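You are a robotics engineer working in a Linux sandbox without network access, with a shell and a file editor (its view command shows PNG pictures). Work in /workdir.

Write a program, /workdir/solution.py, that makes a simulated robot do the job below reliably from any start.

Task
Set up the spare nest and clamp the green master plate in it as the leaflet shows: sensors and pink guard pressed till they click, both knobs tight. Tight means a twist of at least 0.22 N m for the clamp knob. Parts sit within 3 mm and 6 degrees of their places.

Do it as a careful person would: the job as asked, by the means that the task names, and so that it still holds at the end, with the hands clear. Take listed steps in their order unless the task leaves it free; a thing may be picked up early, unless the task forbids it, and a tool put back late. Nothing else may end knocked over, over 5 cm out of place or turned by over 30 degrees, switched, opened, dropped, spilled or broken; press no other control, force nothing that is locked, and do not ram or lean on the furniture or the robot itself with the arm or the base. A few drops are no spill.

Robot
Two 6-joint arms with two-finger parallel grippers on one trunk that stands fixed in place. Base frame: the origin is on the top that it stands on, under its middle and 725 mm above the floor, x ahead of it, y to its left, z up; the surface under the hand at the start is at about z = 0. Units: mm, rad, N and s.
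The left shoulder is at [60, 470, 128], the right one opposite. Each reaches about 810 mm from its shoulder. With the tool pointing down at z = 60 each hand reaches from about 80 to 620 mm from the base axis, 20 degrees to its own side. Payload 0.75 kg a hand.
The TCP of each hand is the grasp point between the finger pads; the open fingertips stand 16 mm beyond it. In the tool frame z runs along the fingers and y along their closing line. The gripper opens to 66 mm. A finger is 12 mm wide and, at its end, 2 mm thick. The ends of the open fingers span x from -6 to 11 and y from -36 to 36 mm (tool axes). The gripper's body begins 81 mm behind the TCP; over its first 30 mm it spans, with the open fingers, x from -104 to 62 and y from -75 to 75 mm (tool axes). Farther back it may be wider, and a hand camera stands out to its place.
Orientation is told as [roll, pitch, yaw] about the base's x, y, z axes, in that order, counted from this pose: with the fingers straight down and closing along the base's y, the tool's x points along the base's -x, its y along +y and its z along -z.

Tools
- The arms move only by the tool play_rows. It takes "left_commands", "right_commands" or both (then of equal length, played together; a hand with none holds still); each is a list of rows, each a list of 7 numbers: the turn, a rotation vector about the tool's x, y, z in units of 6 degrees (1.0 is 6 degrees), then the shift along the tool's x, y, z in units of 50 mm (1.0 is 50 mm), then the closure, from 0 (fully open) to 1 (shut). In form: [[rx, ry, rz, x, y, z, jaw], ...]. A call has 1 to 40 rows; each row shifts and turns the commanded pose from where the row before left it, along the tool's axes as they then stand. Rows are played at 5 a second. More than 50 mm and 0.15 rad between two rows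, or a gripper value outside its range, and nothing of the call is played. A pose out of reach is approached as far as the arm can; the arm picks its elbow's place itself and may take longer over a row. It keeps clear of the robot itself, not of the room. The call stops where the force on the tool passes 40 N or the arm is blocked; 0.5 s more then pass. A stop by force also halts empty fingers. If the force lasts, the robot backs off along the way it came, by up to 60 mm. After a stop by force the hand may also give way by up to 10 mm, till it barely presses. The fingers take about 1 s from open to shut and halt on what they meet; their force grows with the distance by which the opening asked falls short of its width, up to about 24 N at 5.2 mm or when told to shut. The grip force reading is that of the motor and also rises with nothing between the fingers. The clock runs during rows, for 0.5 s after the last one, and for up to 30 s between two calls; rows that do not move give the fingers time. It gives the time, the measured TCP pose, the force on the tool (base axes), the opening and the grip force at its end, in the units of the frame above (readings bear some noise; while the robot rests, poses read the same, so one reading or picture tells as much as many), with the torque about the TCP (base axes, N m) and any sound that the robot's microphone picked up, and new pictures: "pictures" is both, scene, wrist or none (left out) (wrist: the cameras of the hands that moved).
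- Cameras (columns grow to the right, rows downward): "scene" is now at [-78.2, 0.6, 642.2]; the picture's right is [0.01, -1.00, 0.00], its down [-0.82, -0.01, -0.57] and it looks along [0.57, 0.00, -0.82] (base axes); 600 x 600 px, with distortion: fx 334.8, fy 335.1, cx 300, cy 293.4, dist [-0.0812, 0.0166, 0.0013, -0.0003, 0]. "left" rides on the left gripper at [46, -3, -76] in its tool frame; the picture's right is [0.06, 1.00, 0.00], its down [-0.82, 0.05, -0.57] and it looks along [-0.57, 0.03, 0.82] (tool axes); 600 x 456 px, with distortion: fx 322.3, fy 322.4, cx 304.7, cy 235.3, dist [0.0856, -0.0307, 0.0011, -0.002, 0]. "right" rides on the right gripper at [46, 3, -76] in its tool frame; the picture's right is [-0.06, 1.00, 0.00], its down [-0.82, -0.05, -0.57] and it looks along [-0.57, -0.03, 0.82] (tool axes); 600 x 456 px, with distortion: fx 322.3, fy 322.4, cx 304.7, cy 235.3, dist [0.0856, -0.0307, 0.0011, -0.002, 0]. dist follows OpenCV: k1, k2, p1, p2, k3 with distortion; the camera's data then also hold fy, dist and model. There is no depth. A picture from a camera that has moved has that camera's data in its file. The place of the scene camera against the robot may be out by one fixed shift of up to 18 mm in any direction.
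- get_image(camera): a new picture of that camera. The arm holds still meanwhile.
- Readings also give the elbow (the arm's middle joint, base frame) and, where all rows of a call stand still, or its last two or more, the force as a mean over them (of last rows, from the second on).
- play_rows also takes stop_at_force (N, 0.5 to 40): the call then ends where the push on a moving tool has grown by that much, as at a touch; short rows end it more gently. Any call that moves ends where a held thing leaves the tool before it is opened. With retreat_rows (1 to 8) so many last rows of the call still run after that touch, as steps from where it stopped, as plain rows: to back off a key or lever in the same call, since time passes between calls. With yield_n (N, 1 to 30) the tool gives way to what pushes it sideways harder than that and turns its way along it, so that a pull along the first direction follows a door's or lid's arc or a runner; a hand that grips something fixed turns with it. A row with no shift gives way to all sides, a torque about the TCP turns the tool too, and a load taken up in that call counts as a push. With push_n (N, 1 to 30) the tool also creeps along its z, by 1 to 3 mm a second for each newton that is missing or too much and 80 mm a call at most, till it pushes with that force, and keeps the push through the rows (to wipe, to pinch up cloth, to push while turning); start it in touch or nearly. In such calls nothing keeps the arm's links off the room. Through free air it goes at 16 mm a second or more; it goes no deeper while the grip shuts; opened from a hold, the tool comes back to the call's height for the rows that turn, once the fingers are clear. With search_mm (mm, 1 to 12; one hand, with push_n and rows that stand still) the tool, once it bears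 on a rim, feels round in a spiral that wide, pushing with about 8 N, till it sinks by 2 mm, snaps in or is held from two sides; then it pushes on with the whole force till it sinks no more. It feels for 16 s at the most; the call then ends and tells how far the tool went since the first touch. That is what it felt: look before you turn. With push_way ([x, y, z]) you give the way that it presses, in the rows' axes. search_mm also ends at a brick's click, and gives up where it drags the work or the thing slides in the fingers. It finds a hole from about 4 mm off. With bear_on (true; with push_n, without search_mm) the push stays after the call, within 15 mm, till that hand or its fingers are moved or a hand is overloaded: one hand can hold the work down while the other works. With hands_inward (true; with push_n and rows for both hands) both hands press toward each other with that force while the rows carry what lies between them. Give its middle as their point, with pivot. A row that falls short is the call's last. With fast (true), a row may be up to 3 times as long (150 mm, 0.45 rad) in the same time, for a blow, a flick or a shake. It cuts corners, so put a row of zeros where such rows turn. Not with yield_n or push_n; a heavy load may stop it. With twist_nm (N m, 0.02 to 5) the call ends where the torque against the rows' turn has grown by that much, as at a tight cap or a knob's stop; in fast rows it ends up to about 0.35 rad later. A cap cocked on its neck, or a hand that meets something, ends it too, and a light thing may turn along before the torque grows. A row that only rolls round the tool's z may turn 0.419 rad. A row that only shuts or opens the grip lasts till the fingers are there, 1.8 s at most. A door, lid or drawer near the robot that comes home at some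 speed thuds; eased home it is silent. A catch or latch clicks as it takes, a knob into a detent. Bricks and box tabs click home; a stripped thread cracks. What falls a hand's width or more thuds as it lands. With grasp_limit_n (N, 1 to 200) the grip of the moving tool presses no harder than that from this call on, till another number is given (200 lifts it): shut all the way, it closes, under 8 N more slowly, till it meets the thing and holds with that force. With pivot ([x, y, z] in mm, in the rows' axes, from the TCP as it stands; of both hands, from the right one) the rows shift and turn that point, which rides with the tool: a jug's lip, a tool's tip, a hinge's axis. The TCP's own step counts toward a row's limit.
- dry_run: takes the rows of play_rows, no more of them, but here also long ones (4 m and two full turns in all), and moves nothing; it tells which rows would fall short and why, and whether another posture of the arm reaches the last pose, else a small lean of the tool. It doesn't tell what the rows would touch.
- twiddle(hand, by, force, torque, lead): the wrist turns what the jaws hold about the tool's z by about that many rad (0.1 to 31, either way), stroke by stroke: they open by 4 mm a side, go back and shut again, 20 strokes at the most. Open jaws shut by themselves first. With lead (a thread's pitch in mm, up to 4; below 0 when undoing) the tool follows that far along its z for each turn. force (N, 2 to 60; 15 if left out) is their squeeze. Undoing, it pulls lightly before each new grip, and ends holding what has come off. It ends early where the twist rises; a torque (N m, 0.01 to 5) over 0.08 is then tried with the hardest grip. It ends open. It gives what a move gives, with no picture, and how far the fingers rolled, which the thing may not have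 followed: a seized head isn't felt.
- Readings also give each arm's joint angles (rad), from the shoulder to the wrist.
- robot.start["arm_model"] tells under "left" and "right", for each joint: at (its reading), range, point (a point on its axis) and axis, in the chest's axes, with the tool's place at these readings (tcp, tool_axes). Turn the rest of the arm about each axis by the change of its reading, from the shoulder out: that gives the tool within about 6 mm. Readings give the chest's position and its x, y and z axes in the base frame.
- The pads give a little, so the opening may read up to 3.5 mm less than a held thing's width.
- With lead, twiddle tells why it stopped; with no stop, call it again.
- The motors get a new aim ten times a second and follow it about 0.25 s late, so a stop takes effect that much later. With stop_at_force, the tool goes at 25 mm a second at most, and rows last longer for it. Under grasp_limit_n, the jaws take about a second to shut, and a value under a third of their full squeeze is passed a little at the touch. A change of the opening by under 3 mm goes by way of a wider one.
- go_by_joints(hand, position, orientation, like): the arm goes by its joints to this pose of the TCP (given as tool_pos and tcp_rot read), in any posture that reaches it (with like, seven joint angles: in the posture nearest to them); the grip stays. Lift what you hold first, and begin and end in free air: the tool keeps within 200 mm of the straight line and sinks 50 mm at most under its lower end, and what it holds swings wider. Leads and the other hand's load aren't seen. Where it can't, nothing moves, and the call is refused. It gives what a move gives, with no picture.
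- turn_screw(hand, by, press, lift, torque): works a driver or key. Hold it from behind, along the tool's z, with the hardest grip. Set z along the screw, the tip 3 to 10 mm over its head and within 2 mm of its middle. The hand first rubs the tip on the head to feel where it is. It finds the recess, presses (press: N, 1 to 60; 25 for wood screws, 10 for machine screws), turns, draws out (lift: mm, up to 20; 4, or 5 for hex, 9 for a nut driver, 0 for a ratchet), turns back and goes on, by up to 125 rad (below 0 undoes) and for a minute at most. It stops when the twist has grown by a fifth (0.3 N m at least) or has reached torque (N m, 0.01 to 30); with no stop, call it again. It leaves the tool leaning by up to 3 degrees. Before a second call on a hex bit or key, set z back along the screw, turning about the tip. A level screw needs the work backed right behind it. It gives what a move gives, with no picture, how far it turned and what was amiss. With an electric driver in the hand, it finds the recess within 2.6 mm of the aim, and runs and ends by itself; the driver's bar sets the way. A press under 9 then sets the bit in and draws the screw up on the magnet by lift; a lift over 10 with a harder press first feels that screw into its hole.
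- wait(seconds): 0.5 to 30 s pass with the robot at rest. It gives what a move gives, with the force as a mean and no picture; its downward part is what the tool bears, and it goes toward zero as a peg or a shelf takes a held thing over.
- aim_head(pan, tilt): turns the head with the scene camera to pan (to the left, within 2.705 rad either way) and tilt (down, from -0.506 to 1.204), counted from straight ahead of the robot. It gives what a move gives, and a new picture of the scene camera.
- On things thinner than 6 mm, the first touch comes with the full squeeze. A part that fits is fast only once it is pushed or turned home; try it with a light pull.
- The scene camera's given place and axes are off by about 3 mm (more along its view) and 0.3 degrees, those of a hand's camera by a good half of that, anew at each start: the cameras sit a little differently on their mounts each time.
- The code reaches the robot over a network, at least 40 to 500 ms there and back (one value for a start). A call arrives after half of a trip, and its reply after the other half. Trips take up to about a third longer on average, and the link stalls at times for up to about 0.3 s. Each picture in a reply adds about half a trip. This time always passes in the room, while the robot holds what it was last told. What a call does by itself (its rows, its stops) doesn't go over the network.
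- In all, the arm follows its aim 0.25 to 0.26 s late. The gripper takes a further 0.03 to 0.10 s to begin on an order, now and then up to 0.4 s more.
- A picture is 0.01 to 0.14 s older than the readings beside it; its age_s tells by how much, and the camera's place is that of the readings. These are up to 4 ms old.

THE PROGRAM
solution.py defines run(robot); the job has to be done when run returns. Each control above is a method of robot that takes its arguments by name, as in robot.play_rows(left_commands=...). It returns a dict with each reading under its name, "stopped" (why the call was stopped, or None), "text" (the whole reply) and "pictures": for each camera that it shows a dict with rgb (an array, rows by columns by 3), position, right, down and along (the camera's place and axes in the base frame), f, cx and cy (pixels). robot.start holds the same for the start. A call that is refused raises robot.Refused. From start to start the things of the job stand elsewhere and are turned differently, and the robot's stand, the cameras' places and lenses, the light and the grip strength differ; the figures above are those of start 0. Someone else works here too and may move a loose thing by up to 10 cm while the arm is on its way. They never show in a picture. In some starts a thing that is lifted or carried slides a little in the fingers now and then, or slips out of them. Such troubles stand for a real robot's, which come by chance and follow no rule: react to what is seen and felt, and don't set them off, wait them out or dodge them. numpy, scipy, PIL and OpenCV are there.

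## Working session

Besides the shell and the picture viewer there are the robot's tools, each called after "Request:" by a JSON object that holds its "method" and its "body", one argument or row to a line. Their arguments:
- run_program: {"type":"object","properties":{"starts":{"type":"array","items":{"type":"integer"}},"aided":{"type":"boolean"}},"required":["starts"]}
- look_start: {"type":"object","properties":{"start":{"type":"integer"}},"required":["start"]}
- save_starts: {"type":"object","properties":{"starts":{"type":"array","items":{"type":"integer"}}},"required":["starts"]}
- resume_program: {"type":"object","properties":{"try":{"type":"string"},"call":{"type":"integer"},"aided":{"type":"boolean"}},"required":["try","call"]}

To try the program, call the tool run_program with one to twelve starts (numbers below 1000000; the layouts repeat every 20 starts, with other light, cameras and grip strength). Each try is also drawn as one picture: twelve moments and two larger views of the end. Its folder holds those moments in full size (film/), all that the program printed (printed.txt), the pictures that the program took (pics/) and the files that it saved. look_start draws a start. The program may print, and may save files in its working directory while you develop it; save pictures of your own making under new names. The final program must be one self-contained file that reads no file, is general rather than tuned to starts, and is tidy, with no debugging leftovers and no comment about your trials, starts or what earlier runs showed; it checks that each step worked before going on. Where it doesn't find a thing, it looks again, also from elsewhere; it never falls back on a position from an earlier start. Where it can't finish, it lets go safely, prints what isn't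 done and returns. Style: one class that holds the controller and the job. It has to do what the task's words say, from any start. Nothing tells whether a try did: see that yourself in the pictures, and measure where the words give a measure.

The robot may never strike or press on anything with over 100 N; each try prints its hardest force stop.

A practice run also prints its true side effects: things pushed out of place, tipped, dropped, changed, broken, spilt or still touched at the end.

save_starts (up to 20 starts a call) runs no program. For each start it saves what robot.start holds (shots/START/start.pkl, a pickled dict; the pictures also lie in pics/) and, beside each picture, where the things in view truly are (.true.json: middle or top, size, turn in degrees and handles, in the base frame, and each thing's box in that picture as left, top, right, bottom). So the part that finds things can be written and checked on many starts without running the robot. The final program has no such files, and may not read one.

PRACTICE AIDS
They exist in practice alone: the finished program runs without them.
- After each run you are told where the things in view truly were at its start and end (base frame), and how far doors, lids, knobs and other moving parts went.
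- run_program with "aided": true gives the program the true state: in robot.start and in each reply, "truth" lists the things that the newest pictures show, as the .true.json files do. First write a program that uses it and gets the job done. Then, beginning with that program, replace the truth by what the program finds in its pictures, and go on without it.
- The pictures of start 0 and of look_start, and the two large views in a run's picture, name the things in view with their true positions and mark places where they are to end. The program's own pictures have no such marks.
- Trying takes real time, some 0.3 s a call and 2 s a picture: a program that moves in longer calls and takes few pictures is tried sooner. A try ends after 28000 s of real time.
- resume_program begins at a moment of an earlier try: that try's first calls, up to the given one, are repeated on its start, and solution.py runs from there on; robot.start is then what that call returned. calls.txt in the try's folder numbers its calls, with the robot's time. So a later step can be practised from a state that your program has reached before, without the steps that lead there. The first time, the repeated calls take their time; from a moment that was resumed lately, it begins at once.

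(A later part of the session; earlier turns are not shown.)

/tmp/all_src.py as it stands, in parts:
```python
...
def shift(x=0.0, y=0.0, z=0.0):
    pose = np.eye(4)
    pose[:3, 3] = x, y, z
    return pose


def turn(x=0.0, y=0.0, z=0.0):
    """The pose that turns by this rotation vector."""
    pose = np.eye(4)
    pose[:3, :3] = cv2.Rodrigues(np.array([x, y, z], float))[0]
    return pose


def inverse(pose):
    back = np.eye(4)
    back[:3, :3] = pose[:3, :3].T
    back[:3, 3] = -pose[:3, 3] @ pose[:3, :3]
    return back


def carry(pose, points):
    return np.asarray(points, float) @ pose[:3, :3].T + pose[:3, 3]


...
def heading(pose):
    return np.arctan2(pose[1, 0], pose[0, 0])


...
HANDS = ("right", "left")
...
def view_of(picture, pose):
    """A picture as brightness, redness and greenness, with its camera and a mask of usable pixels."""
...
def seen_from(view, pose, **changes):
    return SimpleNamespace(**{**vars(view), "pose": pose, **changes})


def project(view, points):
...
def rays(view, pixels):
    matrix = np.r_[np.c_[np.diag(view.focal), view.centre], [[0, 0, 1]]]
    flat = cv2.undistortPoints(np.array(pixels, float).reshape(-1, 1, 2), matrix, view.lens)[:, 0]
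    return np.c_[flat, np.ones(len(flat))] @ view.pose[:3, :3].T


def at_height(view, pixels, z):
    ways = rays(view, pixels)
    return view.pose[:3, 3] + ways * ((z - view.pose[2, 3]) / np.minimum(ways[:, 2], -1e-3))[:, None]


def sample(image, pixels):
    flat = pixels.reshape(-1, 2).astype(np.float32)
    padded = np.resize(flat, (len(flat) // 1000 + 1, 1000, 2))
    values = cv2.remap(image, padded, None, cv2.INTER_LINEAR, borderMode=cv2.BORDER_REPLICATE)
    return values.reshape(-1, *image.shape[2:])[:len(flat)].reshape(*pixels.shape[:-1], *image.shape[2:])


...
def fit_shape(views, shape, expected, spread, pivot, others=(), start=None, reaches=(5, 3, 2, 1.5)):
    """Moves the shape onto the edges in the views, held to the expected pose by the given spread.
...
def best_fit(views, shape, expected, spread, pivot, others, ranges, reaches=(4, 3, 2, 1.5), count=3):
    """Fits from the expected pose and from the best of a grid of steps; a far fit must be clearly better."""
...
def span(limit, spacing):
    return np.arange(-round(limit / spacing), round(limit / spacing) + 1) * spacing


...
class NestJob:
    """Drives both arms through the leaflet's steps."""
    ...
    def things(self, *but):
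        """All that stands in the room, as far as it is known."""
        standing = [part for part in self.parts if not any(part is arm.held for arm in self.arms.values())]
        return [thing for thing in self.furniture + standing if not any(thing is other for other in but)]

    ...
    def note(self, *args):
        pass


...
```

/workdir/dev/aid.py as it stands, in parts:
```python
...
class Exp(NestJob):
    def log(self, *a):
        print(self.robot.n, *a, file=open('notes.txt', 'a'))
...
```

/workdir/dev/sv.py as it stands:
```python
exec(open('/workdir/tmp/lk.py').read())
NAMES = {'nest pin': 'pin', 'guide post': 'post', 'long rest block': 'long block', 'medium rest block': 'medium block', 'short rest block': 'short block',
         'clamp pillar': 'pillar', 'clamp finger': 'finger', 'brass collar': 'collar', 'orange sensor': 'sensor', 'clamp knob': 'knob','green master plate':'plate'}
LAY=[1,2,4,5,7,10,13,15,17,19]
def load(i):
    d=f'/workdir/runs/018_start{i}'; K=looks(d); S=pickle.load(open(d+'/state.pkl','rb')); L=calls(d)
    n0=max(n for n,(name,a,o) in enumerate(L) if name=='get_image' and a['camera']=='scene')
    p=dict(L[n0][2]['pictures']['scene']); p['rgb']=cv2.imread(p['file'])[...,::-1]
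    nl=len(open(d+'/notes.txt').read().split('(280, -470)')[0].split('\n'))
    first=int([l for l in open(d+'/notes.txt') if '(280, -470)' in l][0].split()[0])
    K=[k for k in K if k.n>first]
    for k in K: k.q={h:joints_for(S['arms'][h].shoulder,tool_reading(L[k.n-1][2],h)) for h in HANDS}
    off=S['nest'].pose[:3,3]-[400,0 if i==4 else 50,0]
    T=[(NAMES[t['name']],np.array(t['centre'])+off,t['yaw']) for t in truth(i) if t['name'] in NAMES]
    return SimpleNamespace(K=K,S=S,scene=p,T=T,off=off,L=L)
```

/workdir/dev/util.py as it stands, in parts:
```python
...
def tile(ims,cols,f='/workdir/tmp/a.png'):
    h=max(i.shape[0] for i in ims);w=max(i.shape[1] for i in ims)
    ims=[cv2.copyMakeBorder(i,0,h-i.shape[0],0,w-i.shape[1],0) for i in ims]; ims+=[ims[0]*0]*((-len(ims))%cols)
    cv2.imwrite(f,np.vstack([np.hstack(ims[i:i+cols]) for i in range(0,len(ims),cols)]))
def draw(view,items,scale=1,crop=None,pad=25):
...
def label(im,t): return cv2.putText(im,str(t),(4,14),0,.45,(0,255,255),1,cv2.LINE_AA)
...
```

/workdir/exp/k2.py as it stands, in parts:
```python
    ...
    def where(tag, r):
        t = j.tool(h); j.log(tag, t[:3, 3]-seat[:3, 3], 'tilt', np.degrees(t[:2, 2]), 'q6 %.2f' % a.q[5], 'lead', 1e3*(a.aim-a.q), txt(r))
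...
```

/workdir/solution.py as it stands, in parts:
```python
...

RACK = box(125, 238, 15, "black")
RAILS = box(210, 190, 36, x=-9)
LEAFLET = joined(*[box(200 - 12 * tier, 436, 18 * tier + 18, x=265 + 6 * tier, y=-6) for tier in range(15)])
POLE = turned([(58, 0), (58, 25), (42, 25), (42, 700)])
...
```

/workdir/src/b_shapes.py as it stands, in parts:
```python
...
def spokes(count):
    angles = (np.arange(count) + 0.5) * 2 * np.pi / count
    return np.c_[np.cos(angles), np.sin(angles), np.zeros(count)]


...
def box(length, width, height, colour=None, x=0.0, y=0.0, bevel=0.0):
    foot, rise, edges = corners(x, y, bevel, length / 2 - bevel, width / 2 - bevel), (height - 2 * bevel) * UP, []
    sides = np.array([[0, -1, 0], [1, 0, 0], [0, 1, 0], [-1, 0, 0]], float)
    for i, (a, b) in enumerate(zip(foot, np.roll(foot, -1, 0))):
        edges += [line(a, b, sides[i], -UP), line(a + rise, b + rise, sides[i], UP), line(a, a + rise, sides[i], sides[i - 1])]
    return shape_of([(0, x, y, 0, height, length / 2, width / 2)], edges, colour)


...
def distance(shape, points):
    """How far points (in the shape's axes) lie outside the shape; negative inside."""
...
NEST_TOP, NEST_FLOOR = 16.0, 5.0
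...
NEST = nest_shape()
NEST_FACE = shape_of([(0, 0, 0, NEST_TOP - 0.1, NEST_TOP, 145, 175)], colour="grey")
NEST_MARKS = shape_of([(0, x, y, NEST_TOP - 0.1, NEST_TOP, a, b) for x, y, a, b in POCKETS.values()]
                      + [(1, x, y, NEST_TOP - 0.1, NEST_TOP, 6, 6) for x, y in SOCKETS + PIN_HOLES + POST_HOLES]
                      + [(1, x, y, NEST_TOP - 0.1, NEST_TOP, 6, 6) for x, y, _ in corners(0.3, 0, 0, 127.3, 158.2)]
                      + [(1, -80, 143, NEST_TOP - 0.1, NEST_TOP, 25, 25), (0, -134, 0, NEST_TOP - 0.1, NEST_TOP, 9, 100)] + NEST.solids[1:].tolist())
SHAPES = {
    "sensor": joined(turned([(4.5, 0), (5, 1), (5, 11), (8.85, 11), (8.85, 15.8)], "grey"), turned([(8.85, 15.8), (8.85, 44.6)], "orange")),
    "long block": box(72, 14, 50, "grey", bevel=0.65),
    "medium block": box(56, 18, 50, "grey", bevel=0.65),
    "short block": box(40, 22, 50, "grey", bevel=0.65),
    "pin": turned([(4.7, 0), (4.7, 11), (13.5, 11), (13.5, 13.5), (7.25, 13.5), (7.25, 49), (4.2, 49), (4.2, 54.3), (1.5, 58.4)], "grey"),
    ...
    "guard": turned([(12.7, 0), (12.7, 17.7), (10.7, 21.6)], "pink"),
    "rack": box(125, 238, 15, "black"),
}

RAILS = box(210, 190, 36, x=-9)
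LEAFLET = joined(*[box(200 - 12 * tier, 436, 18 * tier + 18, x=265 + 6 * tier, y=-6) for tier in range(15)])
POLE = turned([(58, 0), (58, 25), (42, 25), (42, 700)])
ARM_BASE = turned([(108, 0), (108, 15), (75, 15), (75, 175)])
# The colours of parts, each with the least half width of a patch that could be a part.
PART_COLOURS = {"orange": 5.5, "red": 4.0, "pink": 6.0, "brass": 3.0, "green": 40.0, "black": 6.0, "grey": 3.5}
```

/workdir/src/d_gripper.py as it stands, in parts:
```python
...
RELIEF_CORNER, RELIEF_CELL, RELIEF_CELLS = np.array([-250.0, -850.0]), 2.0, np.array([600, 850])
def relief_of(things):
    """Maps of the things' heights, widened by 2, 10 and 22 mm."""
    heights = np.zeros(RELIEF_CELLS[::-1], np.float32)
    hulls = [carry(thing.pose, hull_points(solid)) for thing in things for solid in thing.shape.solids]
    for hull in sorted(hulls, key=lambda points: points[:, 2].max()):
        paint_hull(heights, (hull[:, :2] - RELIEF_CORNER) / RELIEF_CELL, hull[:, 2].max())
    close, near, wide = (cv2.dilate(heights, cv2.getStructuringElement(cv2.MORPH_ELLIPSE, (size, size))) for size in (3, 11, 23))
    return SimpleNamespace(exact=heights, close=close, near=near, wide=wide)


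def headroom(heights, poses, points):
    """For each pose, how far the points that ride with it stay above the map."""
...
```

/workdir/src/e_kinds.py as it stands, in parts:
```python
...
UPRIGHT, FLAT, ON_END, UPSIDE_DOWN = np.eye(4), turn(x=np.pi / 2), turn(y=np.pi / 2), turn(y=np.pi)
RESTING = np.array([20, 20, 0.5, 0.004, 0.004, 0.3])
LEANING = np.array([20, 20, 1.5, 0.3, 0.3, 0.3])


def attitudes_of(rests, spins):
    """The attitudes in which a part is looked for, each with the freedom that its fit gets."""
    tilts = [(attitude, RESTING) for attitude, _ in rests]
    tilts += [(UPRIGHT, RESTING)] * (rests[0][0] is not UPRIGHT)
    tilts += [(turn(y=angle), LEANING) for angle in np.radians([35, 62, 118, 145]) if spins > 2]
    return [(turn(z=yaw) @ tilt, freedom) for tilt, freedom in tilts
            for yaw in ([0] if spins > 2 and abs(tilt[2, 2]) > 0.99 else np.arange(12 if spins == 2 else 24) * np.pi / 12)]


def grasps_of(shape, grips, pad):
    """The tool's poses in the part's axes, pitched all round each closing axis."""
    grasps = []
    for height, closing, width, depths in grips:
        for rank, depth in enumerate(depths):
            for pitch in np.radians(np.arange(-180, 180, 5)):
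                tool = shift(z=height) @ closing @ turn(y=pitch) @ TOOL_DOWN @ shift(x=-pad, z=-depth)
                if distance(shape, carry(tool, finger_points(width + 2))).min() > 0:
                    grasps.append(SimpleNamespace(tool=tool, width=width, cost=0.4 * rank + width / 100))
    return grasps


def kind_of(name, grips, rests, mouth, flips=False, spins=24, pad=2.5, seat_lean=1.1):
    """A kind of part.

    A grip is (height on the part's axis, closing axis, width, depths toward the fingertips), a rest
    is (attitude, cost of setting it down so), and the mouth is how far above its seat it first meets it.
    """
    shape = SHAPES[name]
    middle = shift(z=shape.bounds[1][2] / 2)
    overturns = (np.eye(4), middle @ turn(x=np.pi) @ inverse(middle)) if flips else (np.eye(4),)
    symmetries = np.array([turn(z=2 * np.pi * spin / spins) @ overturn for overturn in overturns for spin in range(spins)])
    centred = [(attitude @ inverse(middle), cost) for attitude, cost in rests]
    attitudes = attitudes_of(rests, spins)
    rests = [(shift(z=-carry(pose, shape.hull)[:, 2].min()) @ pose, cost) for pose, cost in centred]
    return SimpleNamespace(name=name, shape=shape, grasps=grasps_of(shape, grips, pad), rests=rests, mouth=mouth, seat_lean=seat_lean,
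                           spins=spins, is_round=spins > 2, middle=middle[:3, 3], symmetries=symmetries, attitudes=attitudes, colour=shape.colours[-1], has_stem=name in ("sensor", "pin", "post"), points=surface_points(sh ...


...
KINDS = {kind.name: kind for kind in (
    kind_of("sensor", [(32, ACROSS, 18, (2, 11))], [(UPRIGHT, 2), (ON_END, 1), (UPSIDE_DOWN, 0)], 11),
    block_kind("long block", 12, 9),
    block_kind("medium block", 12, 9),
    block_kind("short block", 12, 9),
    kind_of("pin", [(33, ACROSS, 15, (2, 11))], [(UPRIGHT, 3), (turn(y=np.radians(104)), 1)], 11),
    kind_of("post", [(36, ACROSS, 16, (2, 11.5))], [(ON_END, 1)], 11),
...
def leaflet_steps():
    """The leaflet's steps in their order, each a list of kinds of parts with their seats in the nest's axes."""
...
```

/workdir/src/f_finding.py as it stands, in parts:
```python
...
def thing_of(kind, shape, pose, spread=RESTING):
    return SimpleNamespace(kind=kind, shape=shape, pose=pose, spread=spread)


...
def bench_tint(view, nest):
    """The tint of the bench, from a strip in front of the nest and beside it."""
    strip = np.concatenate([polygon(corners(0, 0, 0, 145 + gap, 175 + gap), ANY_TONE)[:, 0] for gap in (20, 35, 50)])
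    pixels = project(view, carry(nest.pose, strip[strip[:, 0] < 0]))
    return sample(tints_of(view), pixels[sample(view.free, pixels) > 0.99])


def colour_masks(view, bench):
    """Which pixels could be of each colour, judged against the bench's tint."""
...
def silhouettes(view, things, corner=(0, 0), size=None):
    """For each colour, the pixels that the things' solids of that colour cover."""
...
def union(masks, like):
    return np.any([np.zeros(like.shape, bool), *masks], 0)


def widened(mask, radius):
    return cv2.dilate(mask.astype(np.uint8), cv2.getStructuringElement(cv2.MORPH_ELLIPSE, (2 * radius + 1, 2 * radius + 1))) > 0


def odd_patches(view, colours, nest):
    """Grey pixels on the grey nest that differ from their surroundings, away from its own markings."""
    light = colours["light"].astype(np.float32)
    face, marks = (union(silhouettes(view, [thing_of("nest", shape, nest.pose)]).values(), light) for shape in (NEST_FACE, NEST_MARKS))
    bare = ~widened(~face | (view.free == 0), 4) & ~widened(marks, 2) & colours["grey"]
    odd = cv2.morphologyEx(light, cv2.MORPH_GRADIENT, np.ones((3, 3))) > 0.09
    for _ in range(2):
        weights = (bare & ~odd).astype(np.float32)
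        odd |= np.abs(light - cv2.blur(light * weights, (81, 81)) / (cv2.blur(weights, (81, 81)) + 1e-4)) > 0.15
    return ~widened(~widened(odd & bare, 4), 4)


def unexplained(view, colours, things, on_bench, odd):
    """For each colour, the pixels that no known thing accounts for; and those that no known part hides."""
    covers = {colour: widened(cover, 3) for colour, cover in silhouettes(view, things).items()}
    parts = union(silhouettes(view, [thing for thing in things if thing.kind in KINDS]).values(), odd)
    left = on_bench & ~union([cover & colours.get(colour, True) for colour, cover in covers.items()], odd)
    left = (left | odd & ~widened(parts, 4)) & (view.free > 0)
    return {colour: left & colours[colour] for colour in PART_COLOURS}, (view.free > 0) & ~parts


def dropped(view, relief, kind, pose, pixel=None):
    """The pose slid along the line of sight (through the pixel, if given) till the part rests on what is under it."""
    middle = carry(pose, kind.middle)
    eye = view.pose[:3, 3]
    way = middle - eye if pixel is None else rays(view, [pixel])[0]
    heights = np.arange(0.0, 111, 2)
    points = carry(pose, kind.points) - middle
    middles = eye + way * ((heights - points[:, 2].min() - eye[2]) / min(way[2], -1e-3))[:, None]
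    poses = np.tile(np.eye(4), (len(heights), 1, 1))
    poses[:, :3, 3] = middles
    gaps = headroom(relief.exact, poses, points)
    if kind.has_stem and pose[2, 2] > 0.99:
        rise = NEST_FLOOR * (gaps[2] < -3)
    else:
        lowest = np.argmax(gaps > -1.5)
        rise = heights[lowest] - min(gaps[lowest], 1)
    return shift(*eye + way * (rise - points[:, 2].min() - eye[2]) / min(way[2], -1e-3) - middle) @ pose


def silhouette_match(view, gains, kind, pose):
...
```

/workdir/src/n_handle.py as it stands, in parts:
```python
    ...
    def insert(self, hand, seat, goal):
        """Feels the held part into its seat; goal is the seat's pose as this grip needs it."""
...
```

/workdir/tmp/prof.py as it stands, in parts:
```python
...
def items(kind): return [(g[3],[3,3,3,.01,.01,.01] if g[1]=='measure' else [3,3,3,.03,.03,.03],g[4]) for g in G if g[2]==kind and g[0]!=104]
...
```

```bash
cd /workdir; python - <<'E'
s=open('src/f_finding.py').read()
s=s[:s.index('def odd_patches')]+'''def odd_patches(view, colours, nest):
    """Grey pixels on the grey nest that differ from their surroundings, away from its own markings."""
    light = colours["light"].astype(np.float32)
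    face, marks = (union(silhouettes(view, [thing_of("nest", shape, nest.pose)]).values(), light) for shape in (NEST_FACE, NEST_MARKS))
    bare = ~widened(~face | (view.free == 0), 4) & ~widened(marks, 4) & colours["grey"]
    odd = cv2.morphologyEx(light, cv2.MORPH_GRADIENT, np.ones((3, 3))) > 0.09
    for _ in range(2):
        weights = (bare & ~odd).astype(np.float32)
        odd |= np.abs(light - cv2.blur(light * weights, (81, 81)) / (cv2.blur(weights, (81, 81)) + 1e-4)) > 0.15
    return ~widened(~widened(odd & bare, 4), 4)


def scene_of(view, tint, bench, supports):
    """What a search for parts needs to know of a view: colours, the bench and the size of a pixel on it."""
    grid = np.stack(np.meshgrid(*map(np.arange, view.free.shape[::-1])), -1)
    ground = at_height(view, grid, 0).reshape(*view.free.shape, 3)
    on_bench = ((ground[..., :2] > bench[0]) & (ground[..., :2] < bench[1])).all(-1)
    return SimpleNamespace(view=view, colours=colour_masks(view, tint), grid=grid, on_bench=on_bench, odd=np.zeros_like(on_bench),
                           scale=np.linalg.norm(ground - view.pose[:3, 3], axis=-1) / view.focal[0], relief=relief_of(supports))


def account_for(scene, things):
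    """Notes the pixels of each colour that no known thing accounts for, and those that no known part hides."""
    view, colours = scene.view, scene.colours
    covers = [widened(cover, 3) & colours.get(colour, True) for colour, cover in silhouettes(view, things).items()]
    parts = union(silhouettes(view, [thing for thing in things if thing.kind in KINDS and thing.kind != "plate"]).values(), view.free)
    left = (scene.on_bench & ~union(covers, view.free) | scene.odd & ~widened(parts, 4)) & (view.free > 0)
    scene.things, scene.shown = things, (view.free > 0) & ~parts
    scene.news = {colour: left & colours[colour] for colour in PART_COLOURS}


def dropped(scene, kind, pose, freedom, pixel=None):
    """The pose slid along the line of sight (through the pixel, if given) till the part rests on what is under it."""
    eye, middle = scene.view.pose[:3, 3], carry(pose, kind.middle)
    way = middle - eye if pixel is None else rays(scene.view, [pixel])[0]
    points = carry(pose, kind.points) - middle

    def raised(rise):
        return eye + way * (np.reshape(rise, (-1, 1)) - points[:, 2].min() - eye[2]) / min(way[2], -1e-3)

    rises = np.arange(0.0, 101, 2)
    poses = np.tile(np.eye(4), (len(rises), 1, 1))
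    poses[:, :3, 3] = raised(rises)
    if kind.has_stem and pose[2, 2] > 0.999:
        rise = NEST_FLOOR * (headroom(scene.relief.core, poses[2:3], points[np.argmin(points[:, 2])][None])[0] < 0)
    else:
        gaps = headroom(scene.relief.exact if freedom is LEANING else scene.relief.core, poses, points)
        lowest = np.argmax(gaps > -1.5)
        rise = rises[lowest] - np.clip(gaps[lowest], -1.5, 1)
    return shift(*raised(rise)[0] - middle) @ pose


def silhouette_match(view, gains, kind, pose):
    """Slides the part's silhouette to where it gains the most; gives the gain and the slide in pixels."""
    pixels = project(view, carry(pose, kind.shape.hull))
    zoom = 40 / max(np.ptp(pixels, axis=0).max(), 40)
    small = seen_from(view, view.pose, focal=zoom * view.focal, centre=zoom * view.centre)
    low, size = np.floor(zoom * pixels.min(0)), np.ceil(zoom * np.ptp(pixels, axis=0)).astype(int) + 2
    window = np.c_[zoom * np.eye(2), size // 2 - low]
    scores = np.zeros(size[::-1] + 1, np.float32)
    for colour, stamp in silhouettes(small, [thing_of(kind.name, kind.shape, pose)], low, tuple(size[::-1])).items():
        scores += cv2.matchTemplate(cv2.warpAffine(gains[colour], window, tuple(2 * size)), stamp.astype(np.float32), cv2.TM_CCORR)
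    _, score, _, place = cv2.minMaxLoc(scores)
    return score / zoom ** 2, (place - size // 2) / zoom


def agreement(scene, kind, pose):
    """The share of the part's silhouette that is in view, and the shares of that which have its colour and are unexplained."""
    pixels = project(scene.view, carry(pose, kind.shape.hull))
    low, high = (np.clip(bound, -200, 800).astype(int) for bound in (pixels.min(0), pixels.max(0) + 2))
    covers = silhouettes(scene.view, [thing_of(kind.name, kind.shape, pose)], low, tuple(np.maximum(high - low, 1)[::-1]))
    pixels = np.argwhere(covers.get(kind.colour, [[0]])) + low[::-1]
    seen = pixels[((pixels >= 0) & (pixels < scene.shown.shape)).all(1)]
    seen = tuple(seen[scene.shown[tuple(seen.T)]].T)
    return len(seen[0]) / max(len(pixels), 1), *(masks[kind.colour][seen].sum() / max(len(seen[0]), 1) for masks in (scene.colours, scene.news))


def fit_part(scene, kind, pose, freedom):
    """Fits a part that rests on what is under it, and rates it: its quality is about 1 for a true part."""
    others = [thing for thing in scene.things if distance(thing.shape, carry(inverse(thing.pose) @ pose, kind.middle)) < 80]
    for reaches in ((7, 5, 3), (3, 2, 1.5)):
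        pose = dropped(scene, kind, pose, freedom)
        fit = fit_shape([scene.view], kind.shape, pose, freedom, carry(pose, kind.middle), others, reaches=reaches)
        pose = fit.pose
    part = thing_of(kind.name, kind.shape, pose, freedom)
    part.in_view, coloured, fresh = agreement(scene, kind, pose)
    part.quality = (min(fit.share / kind.clarity, 1.1) * min(coloured + 0.3, 1) * min(0.8 + 0.4 * fresh, 1) * min(fit.count / 35, 1)
                    * (0.92 if freedom is LEANING else 1) * (fresh > 0.12))
    part.merit = part.quality ** 3 * (fit.count + 60) * (0.85 if freedom is LEANING else 1)
    part.range = np.linalg.norm(carry(pose, kind.middle) - scene.view.pose[:3, 3])
    return part


def identify(scene, seed):
    """The part that best accounts for the unexplained pixels at the seed."""
    kinds = [kind for kind in KINDS.values() if scene.news[kind.colour][seed[1], seed[0]] and kind.name != "plate"]
    colours = scene.colours
    gains = {colour: (np.where(scene.news[colour], 1, np.where(colours[colour], -0.1, -0.4 - 0.6 * colours["bench"])) * scene.shown).astype(np.float32)
             for colour in {colour for kind in kinds for colour in kind.shape.colours}}
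    around = at_height(scene.view, [seed], 20)[0, :2] + 25 * spokes(8)[:, :2]
    freedoms = [RESTING] + [LEANING] * bool(np.ptp(sample(scene.relief.near, (around - RELIEF_CORNER) / RELIEF_CELL)) > 4)
    matches = []
    for kind in kinds:
        for attitude in kind.attitudes + kind.leanings * (len(freedoms) > 1):
            is_rest = any(attitude is rest for rest in kind.attitudes)
            pose = dropped(scene, kind, attitude, RESTING if is_rest else LEANING, seed)
            score, slide = silhouette_match(scene.view, gains, kind, pose)
            matches.append((score, kind, pose, seed + slide, is_rest))
    matches.sort(key=lambda match: -match[0])
    parts, tried = [], []
    for score, kind, pose, pixel, is_rest in matches:
        family = kind.name, *np.round(np.abs(pose[2, :3]) * is_rest, 1)
        if score > 0.6 * matches[0][0] and tried.count(family) < (2 if is_rest else 4):
            tried.append(family)
            for freedom in freedoms if is_rest else [LEANING]:
                start = dropped(scene, kind, pose, freedom, pixel)
                if agreement(scene, kind, start)[0] > 0.6 and not (freedom is LEANING and any(part.quality > 0.97 for part in parts)):
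                    parts.append(fit_part(scene, kind, start, freedom))
    return max(parts, key=lambda part: part.merit, default=None)


def new_parts(scene):
    """Finds the parts that account for the unexplained patches of a near view."""
    found, open_to_search = [], ~widened(scene.view.free == 0, 8) & (scene.scale < 1.3)
    for _ in range(14):
        widths = {colour: cv2.distanceTransform((mask & open_to_search).astype(np.uint8), cv2.DIST_L2, 3) * scene.scale
                  for colour, mask in scene.news.items()}
        width = next((widths[colour] for colour, least in PART_COLOURS.items() if widths[colour].max() > least), None)
        if width is None:
            break
        seed = scene.grid.reshape(-1, 2)[width.argmax()]
        part = identify(scene, seed)
        new_parts.log.append((seed, part and '%s q%.2f in%.2f' % (part.kind, part.quality, part.in_view)))
        if part and part.quality > 0.78 and part.in_view > 0.85:
            found.append(part)
            account_for(scene, scene.things + [part])
        open_to_search &= np.linalg.norm(scene.grid - seed, axis=-1) * scene.scale > (4 if found and part is found[-1] else 22) + width.max()
    return found


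new_parts.log = []


def find_large(scene, shape, colour, yaws, height_spread):
    """Finds the rack or the plate: the widest unexplained patch of its colour."""
    view, middle = scene.view, shift(*np.mean(shape.bounds, 0))
    patch = ~widened(~widened(scene.news[colour], 3), 3)
    seed = scene.grid.reshape(-1, 2)[cv2.distanceTransform(patch.astype(np.uint8), cv2.DIST_L2, 3).argmax()]
    point = at_height(view, [seed], middle[2, 3] + 2 * height_spread)[0]
    gains = {colour: np.where(patch, 1, -1).astype(np.float32)}
    kind = SimpleNamespace(name=colour, shape=shape)
    (_, slide), yaw = max(((silhouette_match(view, gains, kind, shift(*point) @ turn(z=yaw) @ inverse(middle)), yaw) for yaw in yaws),
                          key=lambda match: match[0][0])
    point = at_height(view, [seed + slide], point[2])[0]
    return best_fit([view], shape, shift(*point) @ turn(z=yaw) @ inverse(middle), [20, 20, height_spread, 0.002, 0.002, 0.2], point, (),
                    (span(12, 2), span(12, 2), 0, 0, 0, span(0.12, 0.03)), reaches=(3, 2, 1.5))


'''
open('src/f_finding.py','w').write(s)
s=open('src/d_gripper.py').read()
s=s.replace('''    return SimpleNamespace(exact=heights,''','''    return SimpleNamespace(core=cv2.erode(heights, np.ones((5, 5))), exact=heights,''').replace("Maps of the things' heights, widened by 2, 10 and 22 mm.","Maps of the things' heights: narrowed by 4 mm, exact, and widened by 2, 10 and 22 mm.")
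open('src/d_gripper.py','w').write(s)
s=open('src/e_kinds.py').read()
a,b=s.index('def attitudes_of'),s.index('def grasps_of')
s=s[:a]+'''def all_round(tilts, spins):
    """Each tilt at every heading that looks different."""
    counts = [1 if spins > 2 and abs(tilt[2, 2]) > 0.99 else 12 if spins == 2 else 24 for tilt in tilts]
    return [turn(z=index * np.pi / 12) @ tilt for tilt, count in zip(tilts, counts) for index in range(count)]


'''+s[b:]
s=s.replace("    attitudes = attitudes_of(rests, spins)\n","""    attitudes = all_round([UPRIGHT] + [attitude for attitude, _ in rests if attitude is not UPRIGHT], spins)
    leanings = all_round([turn(y=angle) for angle in np.radians([35, 62, 118, 145]) if spins > 2], spins)
""").replace("attitudes=attitudes,","attitudes=attitudes, leanings=leanings, clarity=CLARITY.get(name, 0.88),").replace('np.radians(104)','np.radians(100)')
s=s.replace("\n\ndef all_round",'''# The share of a part's creases that a good picture shows, where that is less than usual.
CLARITY = {"sensor": 0.7, "pin": 0.66, "finger": 0.8, "knob": 0.74, "guard": 0.76}


def all_round''',1).replace("0.3, 0.3, 0.3])\n\n#","0.3, 0.3, 0.3])\n#")
open('src/e_kinds.py','w').write(s)
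E
cat > src/o_search.py <<'E'

    # ------------------------------------------------------------------------ searching

    def supports(self):
        return [thing for thing in self.things() if thing.kind in ("nest", "rack", "plate") or self.seat_of(thing)]

    def seat_of(self, part):
        return next((seat for step in self.steps for seat in step if seat.part is part), None)

    def loose_parts(self):
        return [part for part in self.things() if part.kind in KINDS and not self.seat_of(part)]

    def forget(self, part):
        self.parts = [other for other in self.parts if other is not part]
        if self.seat_of(part):
            self.seat_of(part).part = None

    def find_furniture(self, view):
        """Finds the bench, the rack and the plate in the scene picture, and adds what stands fixed."""
        tint = np.median(bench_tint(view, self.nest), 0)
        blue = ~widened(~colour_masks(view, tint)["bench"], 3)
        _, labels, sizes, _ = cv2.connectedComponentsWithStats(blue.astype(np.uint8))
        ground = at_height(view, np.argwhere(blue & (sizes[labels, 4] > 400))[:, ::-1], 0)[:, :2]
        self.bench = np.array([np.maximum(ground.min(0), [10, -700]), np.minimum(ground.max(0), [800, 700])])
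        bases = [(arm.shoulder + arm.errors[9:12]) * [1, 1, 0] for arm in self.arms.values()]
        middle = np.mean([base - arm.shoulder for base, arm in zip(bases, self.arms.values())], 0)
        self.furniture += [thing_of("base", ARM_BASE, shift(*base)) for base in bases]
        self.furniture += [thing_of("pole", POLE, shift(*middle[:2])), thing_of("leaflet", LEAFLET, self.nest.pose),
                           thing_of("wall", WALL, shift(self.bench[1, 0] + 8))]
        scene = scene_of(view, tint, self.bench, [])
        account_for(scene, self.furniture)
        rack = find_large(scene, RACK, "black", np.arange(24) * np.pi / 24, 0.5)
        plate = find_large(scene, SHAPES["plate"], "green", np.arange(48) * np.pi / 24, 18)
        self.note('large', view, rack, plate)
        self.furniture += [thing_of("rack", RACK, rack.pose), thing_of("rails", RAILS, plate.pose @ shift(z=-plate.pose[2, 3]))]
        self.parts = [thing_of("plate", SHAPES["plate"], plate.pose)]

    def observe(self, hand, view, on_nest=False):
        """Brings the list of loose parts up to date with a view; on_nest also seeks grey parts on the nest."""
        scene = scene_of(view, self.arms[hand].tint, self.bench, self.supports())
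        if on_nest:
            scene.odd = odd_patches(view, scene.colours, self.nest) & ~union(silhouettes(view, self.supports()[1:]).values(), view.free)
        doubtful = []
        for part in self.loose_parts():
            kind = KINDS[part.kind]
            middle = carry(part.pose, kind.middle)
            reach = np.linalg.norm(middle - view.pose[:3, 3])
            if part.kind == "plate" or reach > 380 or sample(view.free, project(view, middle[None]))[0] < 1:
                continue
            account_for(scene, self.things(part))
            in_view, coloured, _ = agreement(scene, kind, part.pose)
            if in_view > 0.5 and coloured < 0.15:
                self.forget(part)
            elif in_view > 0.9 and reach < 1.15 * part.range:
                scene.news[kind.colour] |= scene.colours[kind.colour]
                again = fit_part(scene, kind, part.pose, part.spread)
                if again.quality > 0.9:
                    vars(part).update(vars(again))
                else:
                    doubtful.append((part, again))
        for part, _ in doubtful:
            self.forget(part)
        account_for(scene, self.things())
        self.parts += new_parts(scene)
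        for part, again in doubtful:
            if again.quality > 0.6 and agreement(scene, KINDS[part.kind], again.pose)[0] > 0.7:
                vars(part).update(vars(again))
                self.parts.append(part)
E
python - <<'E'
s=open('/workdir/src/b_shapes.py').read()
s=s.replace('''    "rack": box(125, 238, 15, "black"),\n''','').replace('RAILS = ','RACK = box(125, 238, 15, "black")\nWALL = box(200, 1700, 900, x=100)\nRAILS = ').replace('"green": 40.0','"green": np.inf')
open('/workdir/src/b_shapes.py','w').write(s)
s=open('/workdir/src/f_finding.py').read()
s=s.replace("return SimpleNamespace(kind=kind, shape=shape, pose=pose, spread=spread)","return SimpleNamespace(kind=kind, shape=shape, pose=pose, spread=spread, range=400.0)")
open('/workdir/src/f_finding.py','w').write(s)
s=open('/workdir/src/n_handle.py').read()
open('/workdir/src/n_handle.py','w').write(s.rstrip('\n')+'\n')
E
cat > tmp/det.py <<'E'
exec(open('/workdir/dev/sv.py').read())
from collections import Counter
def run_one(i):
    D=load(i); j=NestJob.__new__(NestJob); vars(j).update(D.S); j.nest.shape=NEST; j.furniture=[j.nest]; j.steps=[]
    big=[]; j.note=lambda w,*a: big.extend(a) if w=='large' else 0
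    j.find_furniture(view_of(D.scene,j.scene_pose)); y0=-50*(i==4); out=[]
    out.append('bench %s rack %.2f %s plate %.2f %s %.1f'%((j.bench-D.off[:2]).ravel().round(),big[1].share,big[1].pose[:3,3]-D.off-[510.5,-285+y0,0],big[2].share,big[2].pose[:3,3]-D.off-[415,380+y0,40],np.degrees(heading(big[2].pose))))
    for h in HANDS: j.arms[h].tint=np.median(np.concatenate([bench_tint(k.view,j.nest) for k in D.K if k.hand==h]),0)
    want=Counter(k for st in leaflet_steps() for k,_ in st); t0=time.time()
    for on_nest in (0,1):
      for k in D.K[9*on_nest:16-3*on_nest]:
        if on_nest and not want-Counter(p.kind for p in j.parts): break
        new_parts.log.clear(); j.observe(k.hand,k.view,on_nest)
        if os.environ.get('V'): out.append('   v %d %s'%(k.n,[l[1] for l in new_parts.log]))
        im=draw(k.view,[(t.shape,t.pose) for t in j.parts])[::-1,::-1].copy()
        for s,_ in new_parts.log: cv2.circle(im,tuple(map(int,s)),9,(0,0,255),1)
        cv2.imwrite(f'/tmp/det_{i}_{k.n}.png',label(im[::-1,::-1].copy(),f'{i} {k.n}'))
    got=Counter(p.kind for p in j.parts)
    out.insert(0,'LAYOUT %d cpu %.0f missing %s surplus %s'%(i,time.time()-t0,dict(want-got),dict(got-want)))
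    for p in j.parts[1:]:
        m=carry(p.pose,KINDS[p.kind].middle); e=[m-c for n,c,y in D.T if n==p.kind]; e=min(e,key=np.linalg.norm) if e else np.ones(3)*999
        tilt=np.degrees(np.arccos(np.clip(p.pose[2,2],-1,1)))
        if (np.linalg.norm(e)>7.5 and not(p.kind in('knob','guard','sensor') and np.linalg.norm(e)>25)) or tilt>3 or p.spread is LEANING or p.quality<.8: out.append('   %s %s err %s tilt %.0f %s q%.2f r%.0f'%(p.kind,(m-D.off).round(),e.round() if np.linalg.norm(e)<99 else '-',tilt,'L'*(p.spread is LEANING),p.quality,p.range))
    print('\n'.join(out))
if __name__=='__main__':
    from multiprocessing import Pool
    cv2.setNumThreads(1); Pool(2).map(run_one,[int(a) for a in sys.argv[1:]] or LAY,1)
E
OMP_NUM_THREADS=1 timeout 575 python -u tmp/det.py
```

```text
LAYOUT 1 cpu 57 missing {'sensor': 1, 'short block': 1, 'pillar': 1, 'collar': 2, 'guard': 1} surplus {}
bench [   6. -540.  719.  645.] rack 0.23 [-305.65  -93.9     1.  ] plate 0.17 [-91.76 100.44   4.24] -13.8
LAYOUT 2 cpu 85 missing {'pillar': 1, 'knob': 1} surplus {}
bench [  22. -544.  727.  639.] rack 0.19 [-266.33 -122.91    1.  ] plate 0.18 [-247.73  268.08   -3.6 ] 141.6
   finger [ 240. -276.   21.] err [-4. -6. 16.] tilt 15 L q0.88 r267
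LAYOUT 4 cpu 64 missing {'sensor': 1, 'pin': 2, 'pillar': 2, 'collar': 1} surplus {}
bench [   9. -591.  720.  595.] rack 0.19 [-201.14 -208.66    1.01] plate 0.23 [-74.28  66.12 -10.11] 0.4
   guard [ 212. -177.   11.] err - tilt 180  q1.10 r262
LAYOUT 5 cpu 56 missing {'sensor': 1, 'medium block': 1, 'pillar': 1, 'guard': 1} surplus {}
bench [   2. -539.  721.  638.] rack 0.35 [-332.   -328.25    1.  ] plate 0.23 [-89.34 105.31  -4.91] 14.1
LAYOUT 7 cpu 37 missing {'medium block': 1, 'short block': 1, 'pillar': 1, 'collar': 1} surplus {}
bench [  -6. -542.  721.  638.] rack 0.16 [-239.94 -145.72    1.01] plate 0.22 [-71.9  100.54  -5.7 ] 21.8
   pin [ 393. -356.   10.] err [ 0. -1.  0.] tilt 100  q1.09 r272
LAYOUT 10 cpu 54 missing {'sensor': 1, 'long block': 1, 'medium block': 1, 'pin': 1, 'pillar': 2, 'guard': 1} surplus {}
bench [  15. -543.  723.  643.] rack 0.27 [-171.71 -140.39    0.99] plate 0.15 [-254.43  303.33   -2.21] 130.9
   sensor [ 405. -169.    9.] err - tilt 90  q0.85 r265
LAYOUT 13 cpu 61 missing {'pillar': 1, 'collar': 1} surplus {}
bench [  12. -540.  721.  639.] rack 0.28 [-282.77  -71.49    0.99] plate 0.15 [-117.85  117.98  -11.85] -37.6
   sensor [ 724. -190.    9.] err [ 24.  19. -14.] tilt 90  q0.79 r370
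   finger [ 248. -301.   24.] err [-6. -6. 19.] tilt 15 L q0.84 r267
   long block [  98. -335.   32.] err [-5.  2.  7.] tilt 0  q0.92 r261
   pin [ 521. -132.   21.] err [-0. -1. -0.] tilt 58 L q0.86 r312
LAYOUT 15 cpu 71 missing {'medium block': 1, 'post': 1, 'pillar': 2, 'collar': 1} surplus {'short block': 1}
bench [  -3. -542.  722.  647.] rack 0.25 [-370.58  -31.1     0.99] plate 0.22 [-240.92  294.86  -25.3 ] 140.1
   sensor [ 265. -154.   22.] err - tilt 2 L q0.95 r266
   short block [ 178. -259.   41.] err - tilt 0  q0.79 r251
   pin [210.  52.  10.] err [-0.  1.  0.] tilt 100  q1.00 r278
LAYOUT 17 cpu 58 missing {'pillar': 1, 'collar': 1} surplus {}
bench [   2. -542.  724.  644.] rack 0.15 [-205.75 -134.28    1.  ] plate 0.17 [-211.78  280.15   -4.89] 131.8
   pin [ 602. -333.   11.] err [-0. -1.  1.] tilt 100  q1.03 r282
   sensor [ 269. -162.    9.] err - tilt 90  q0.93 r312
   medium block [224.   1.  28.] err [-0. -1.  3.] tilt 90  q0.89 r263
LAYOUT 19 cpu 55 missing {'pin': 1} surplus {}
bench [   7. -543.  723.  645.] rack 0.21 [-473.66 -141.17    1.  ] plate 0.18 [-261.9  263.2   -4. ] 148.3
   sensor [ 601. -295.    9.] err - tilt 90  q0.98 r280
   knob [231. -32.  16.] err - tilt 7 L q0.97 r253
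```

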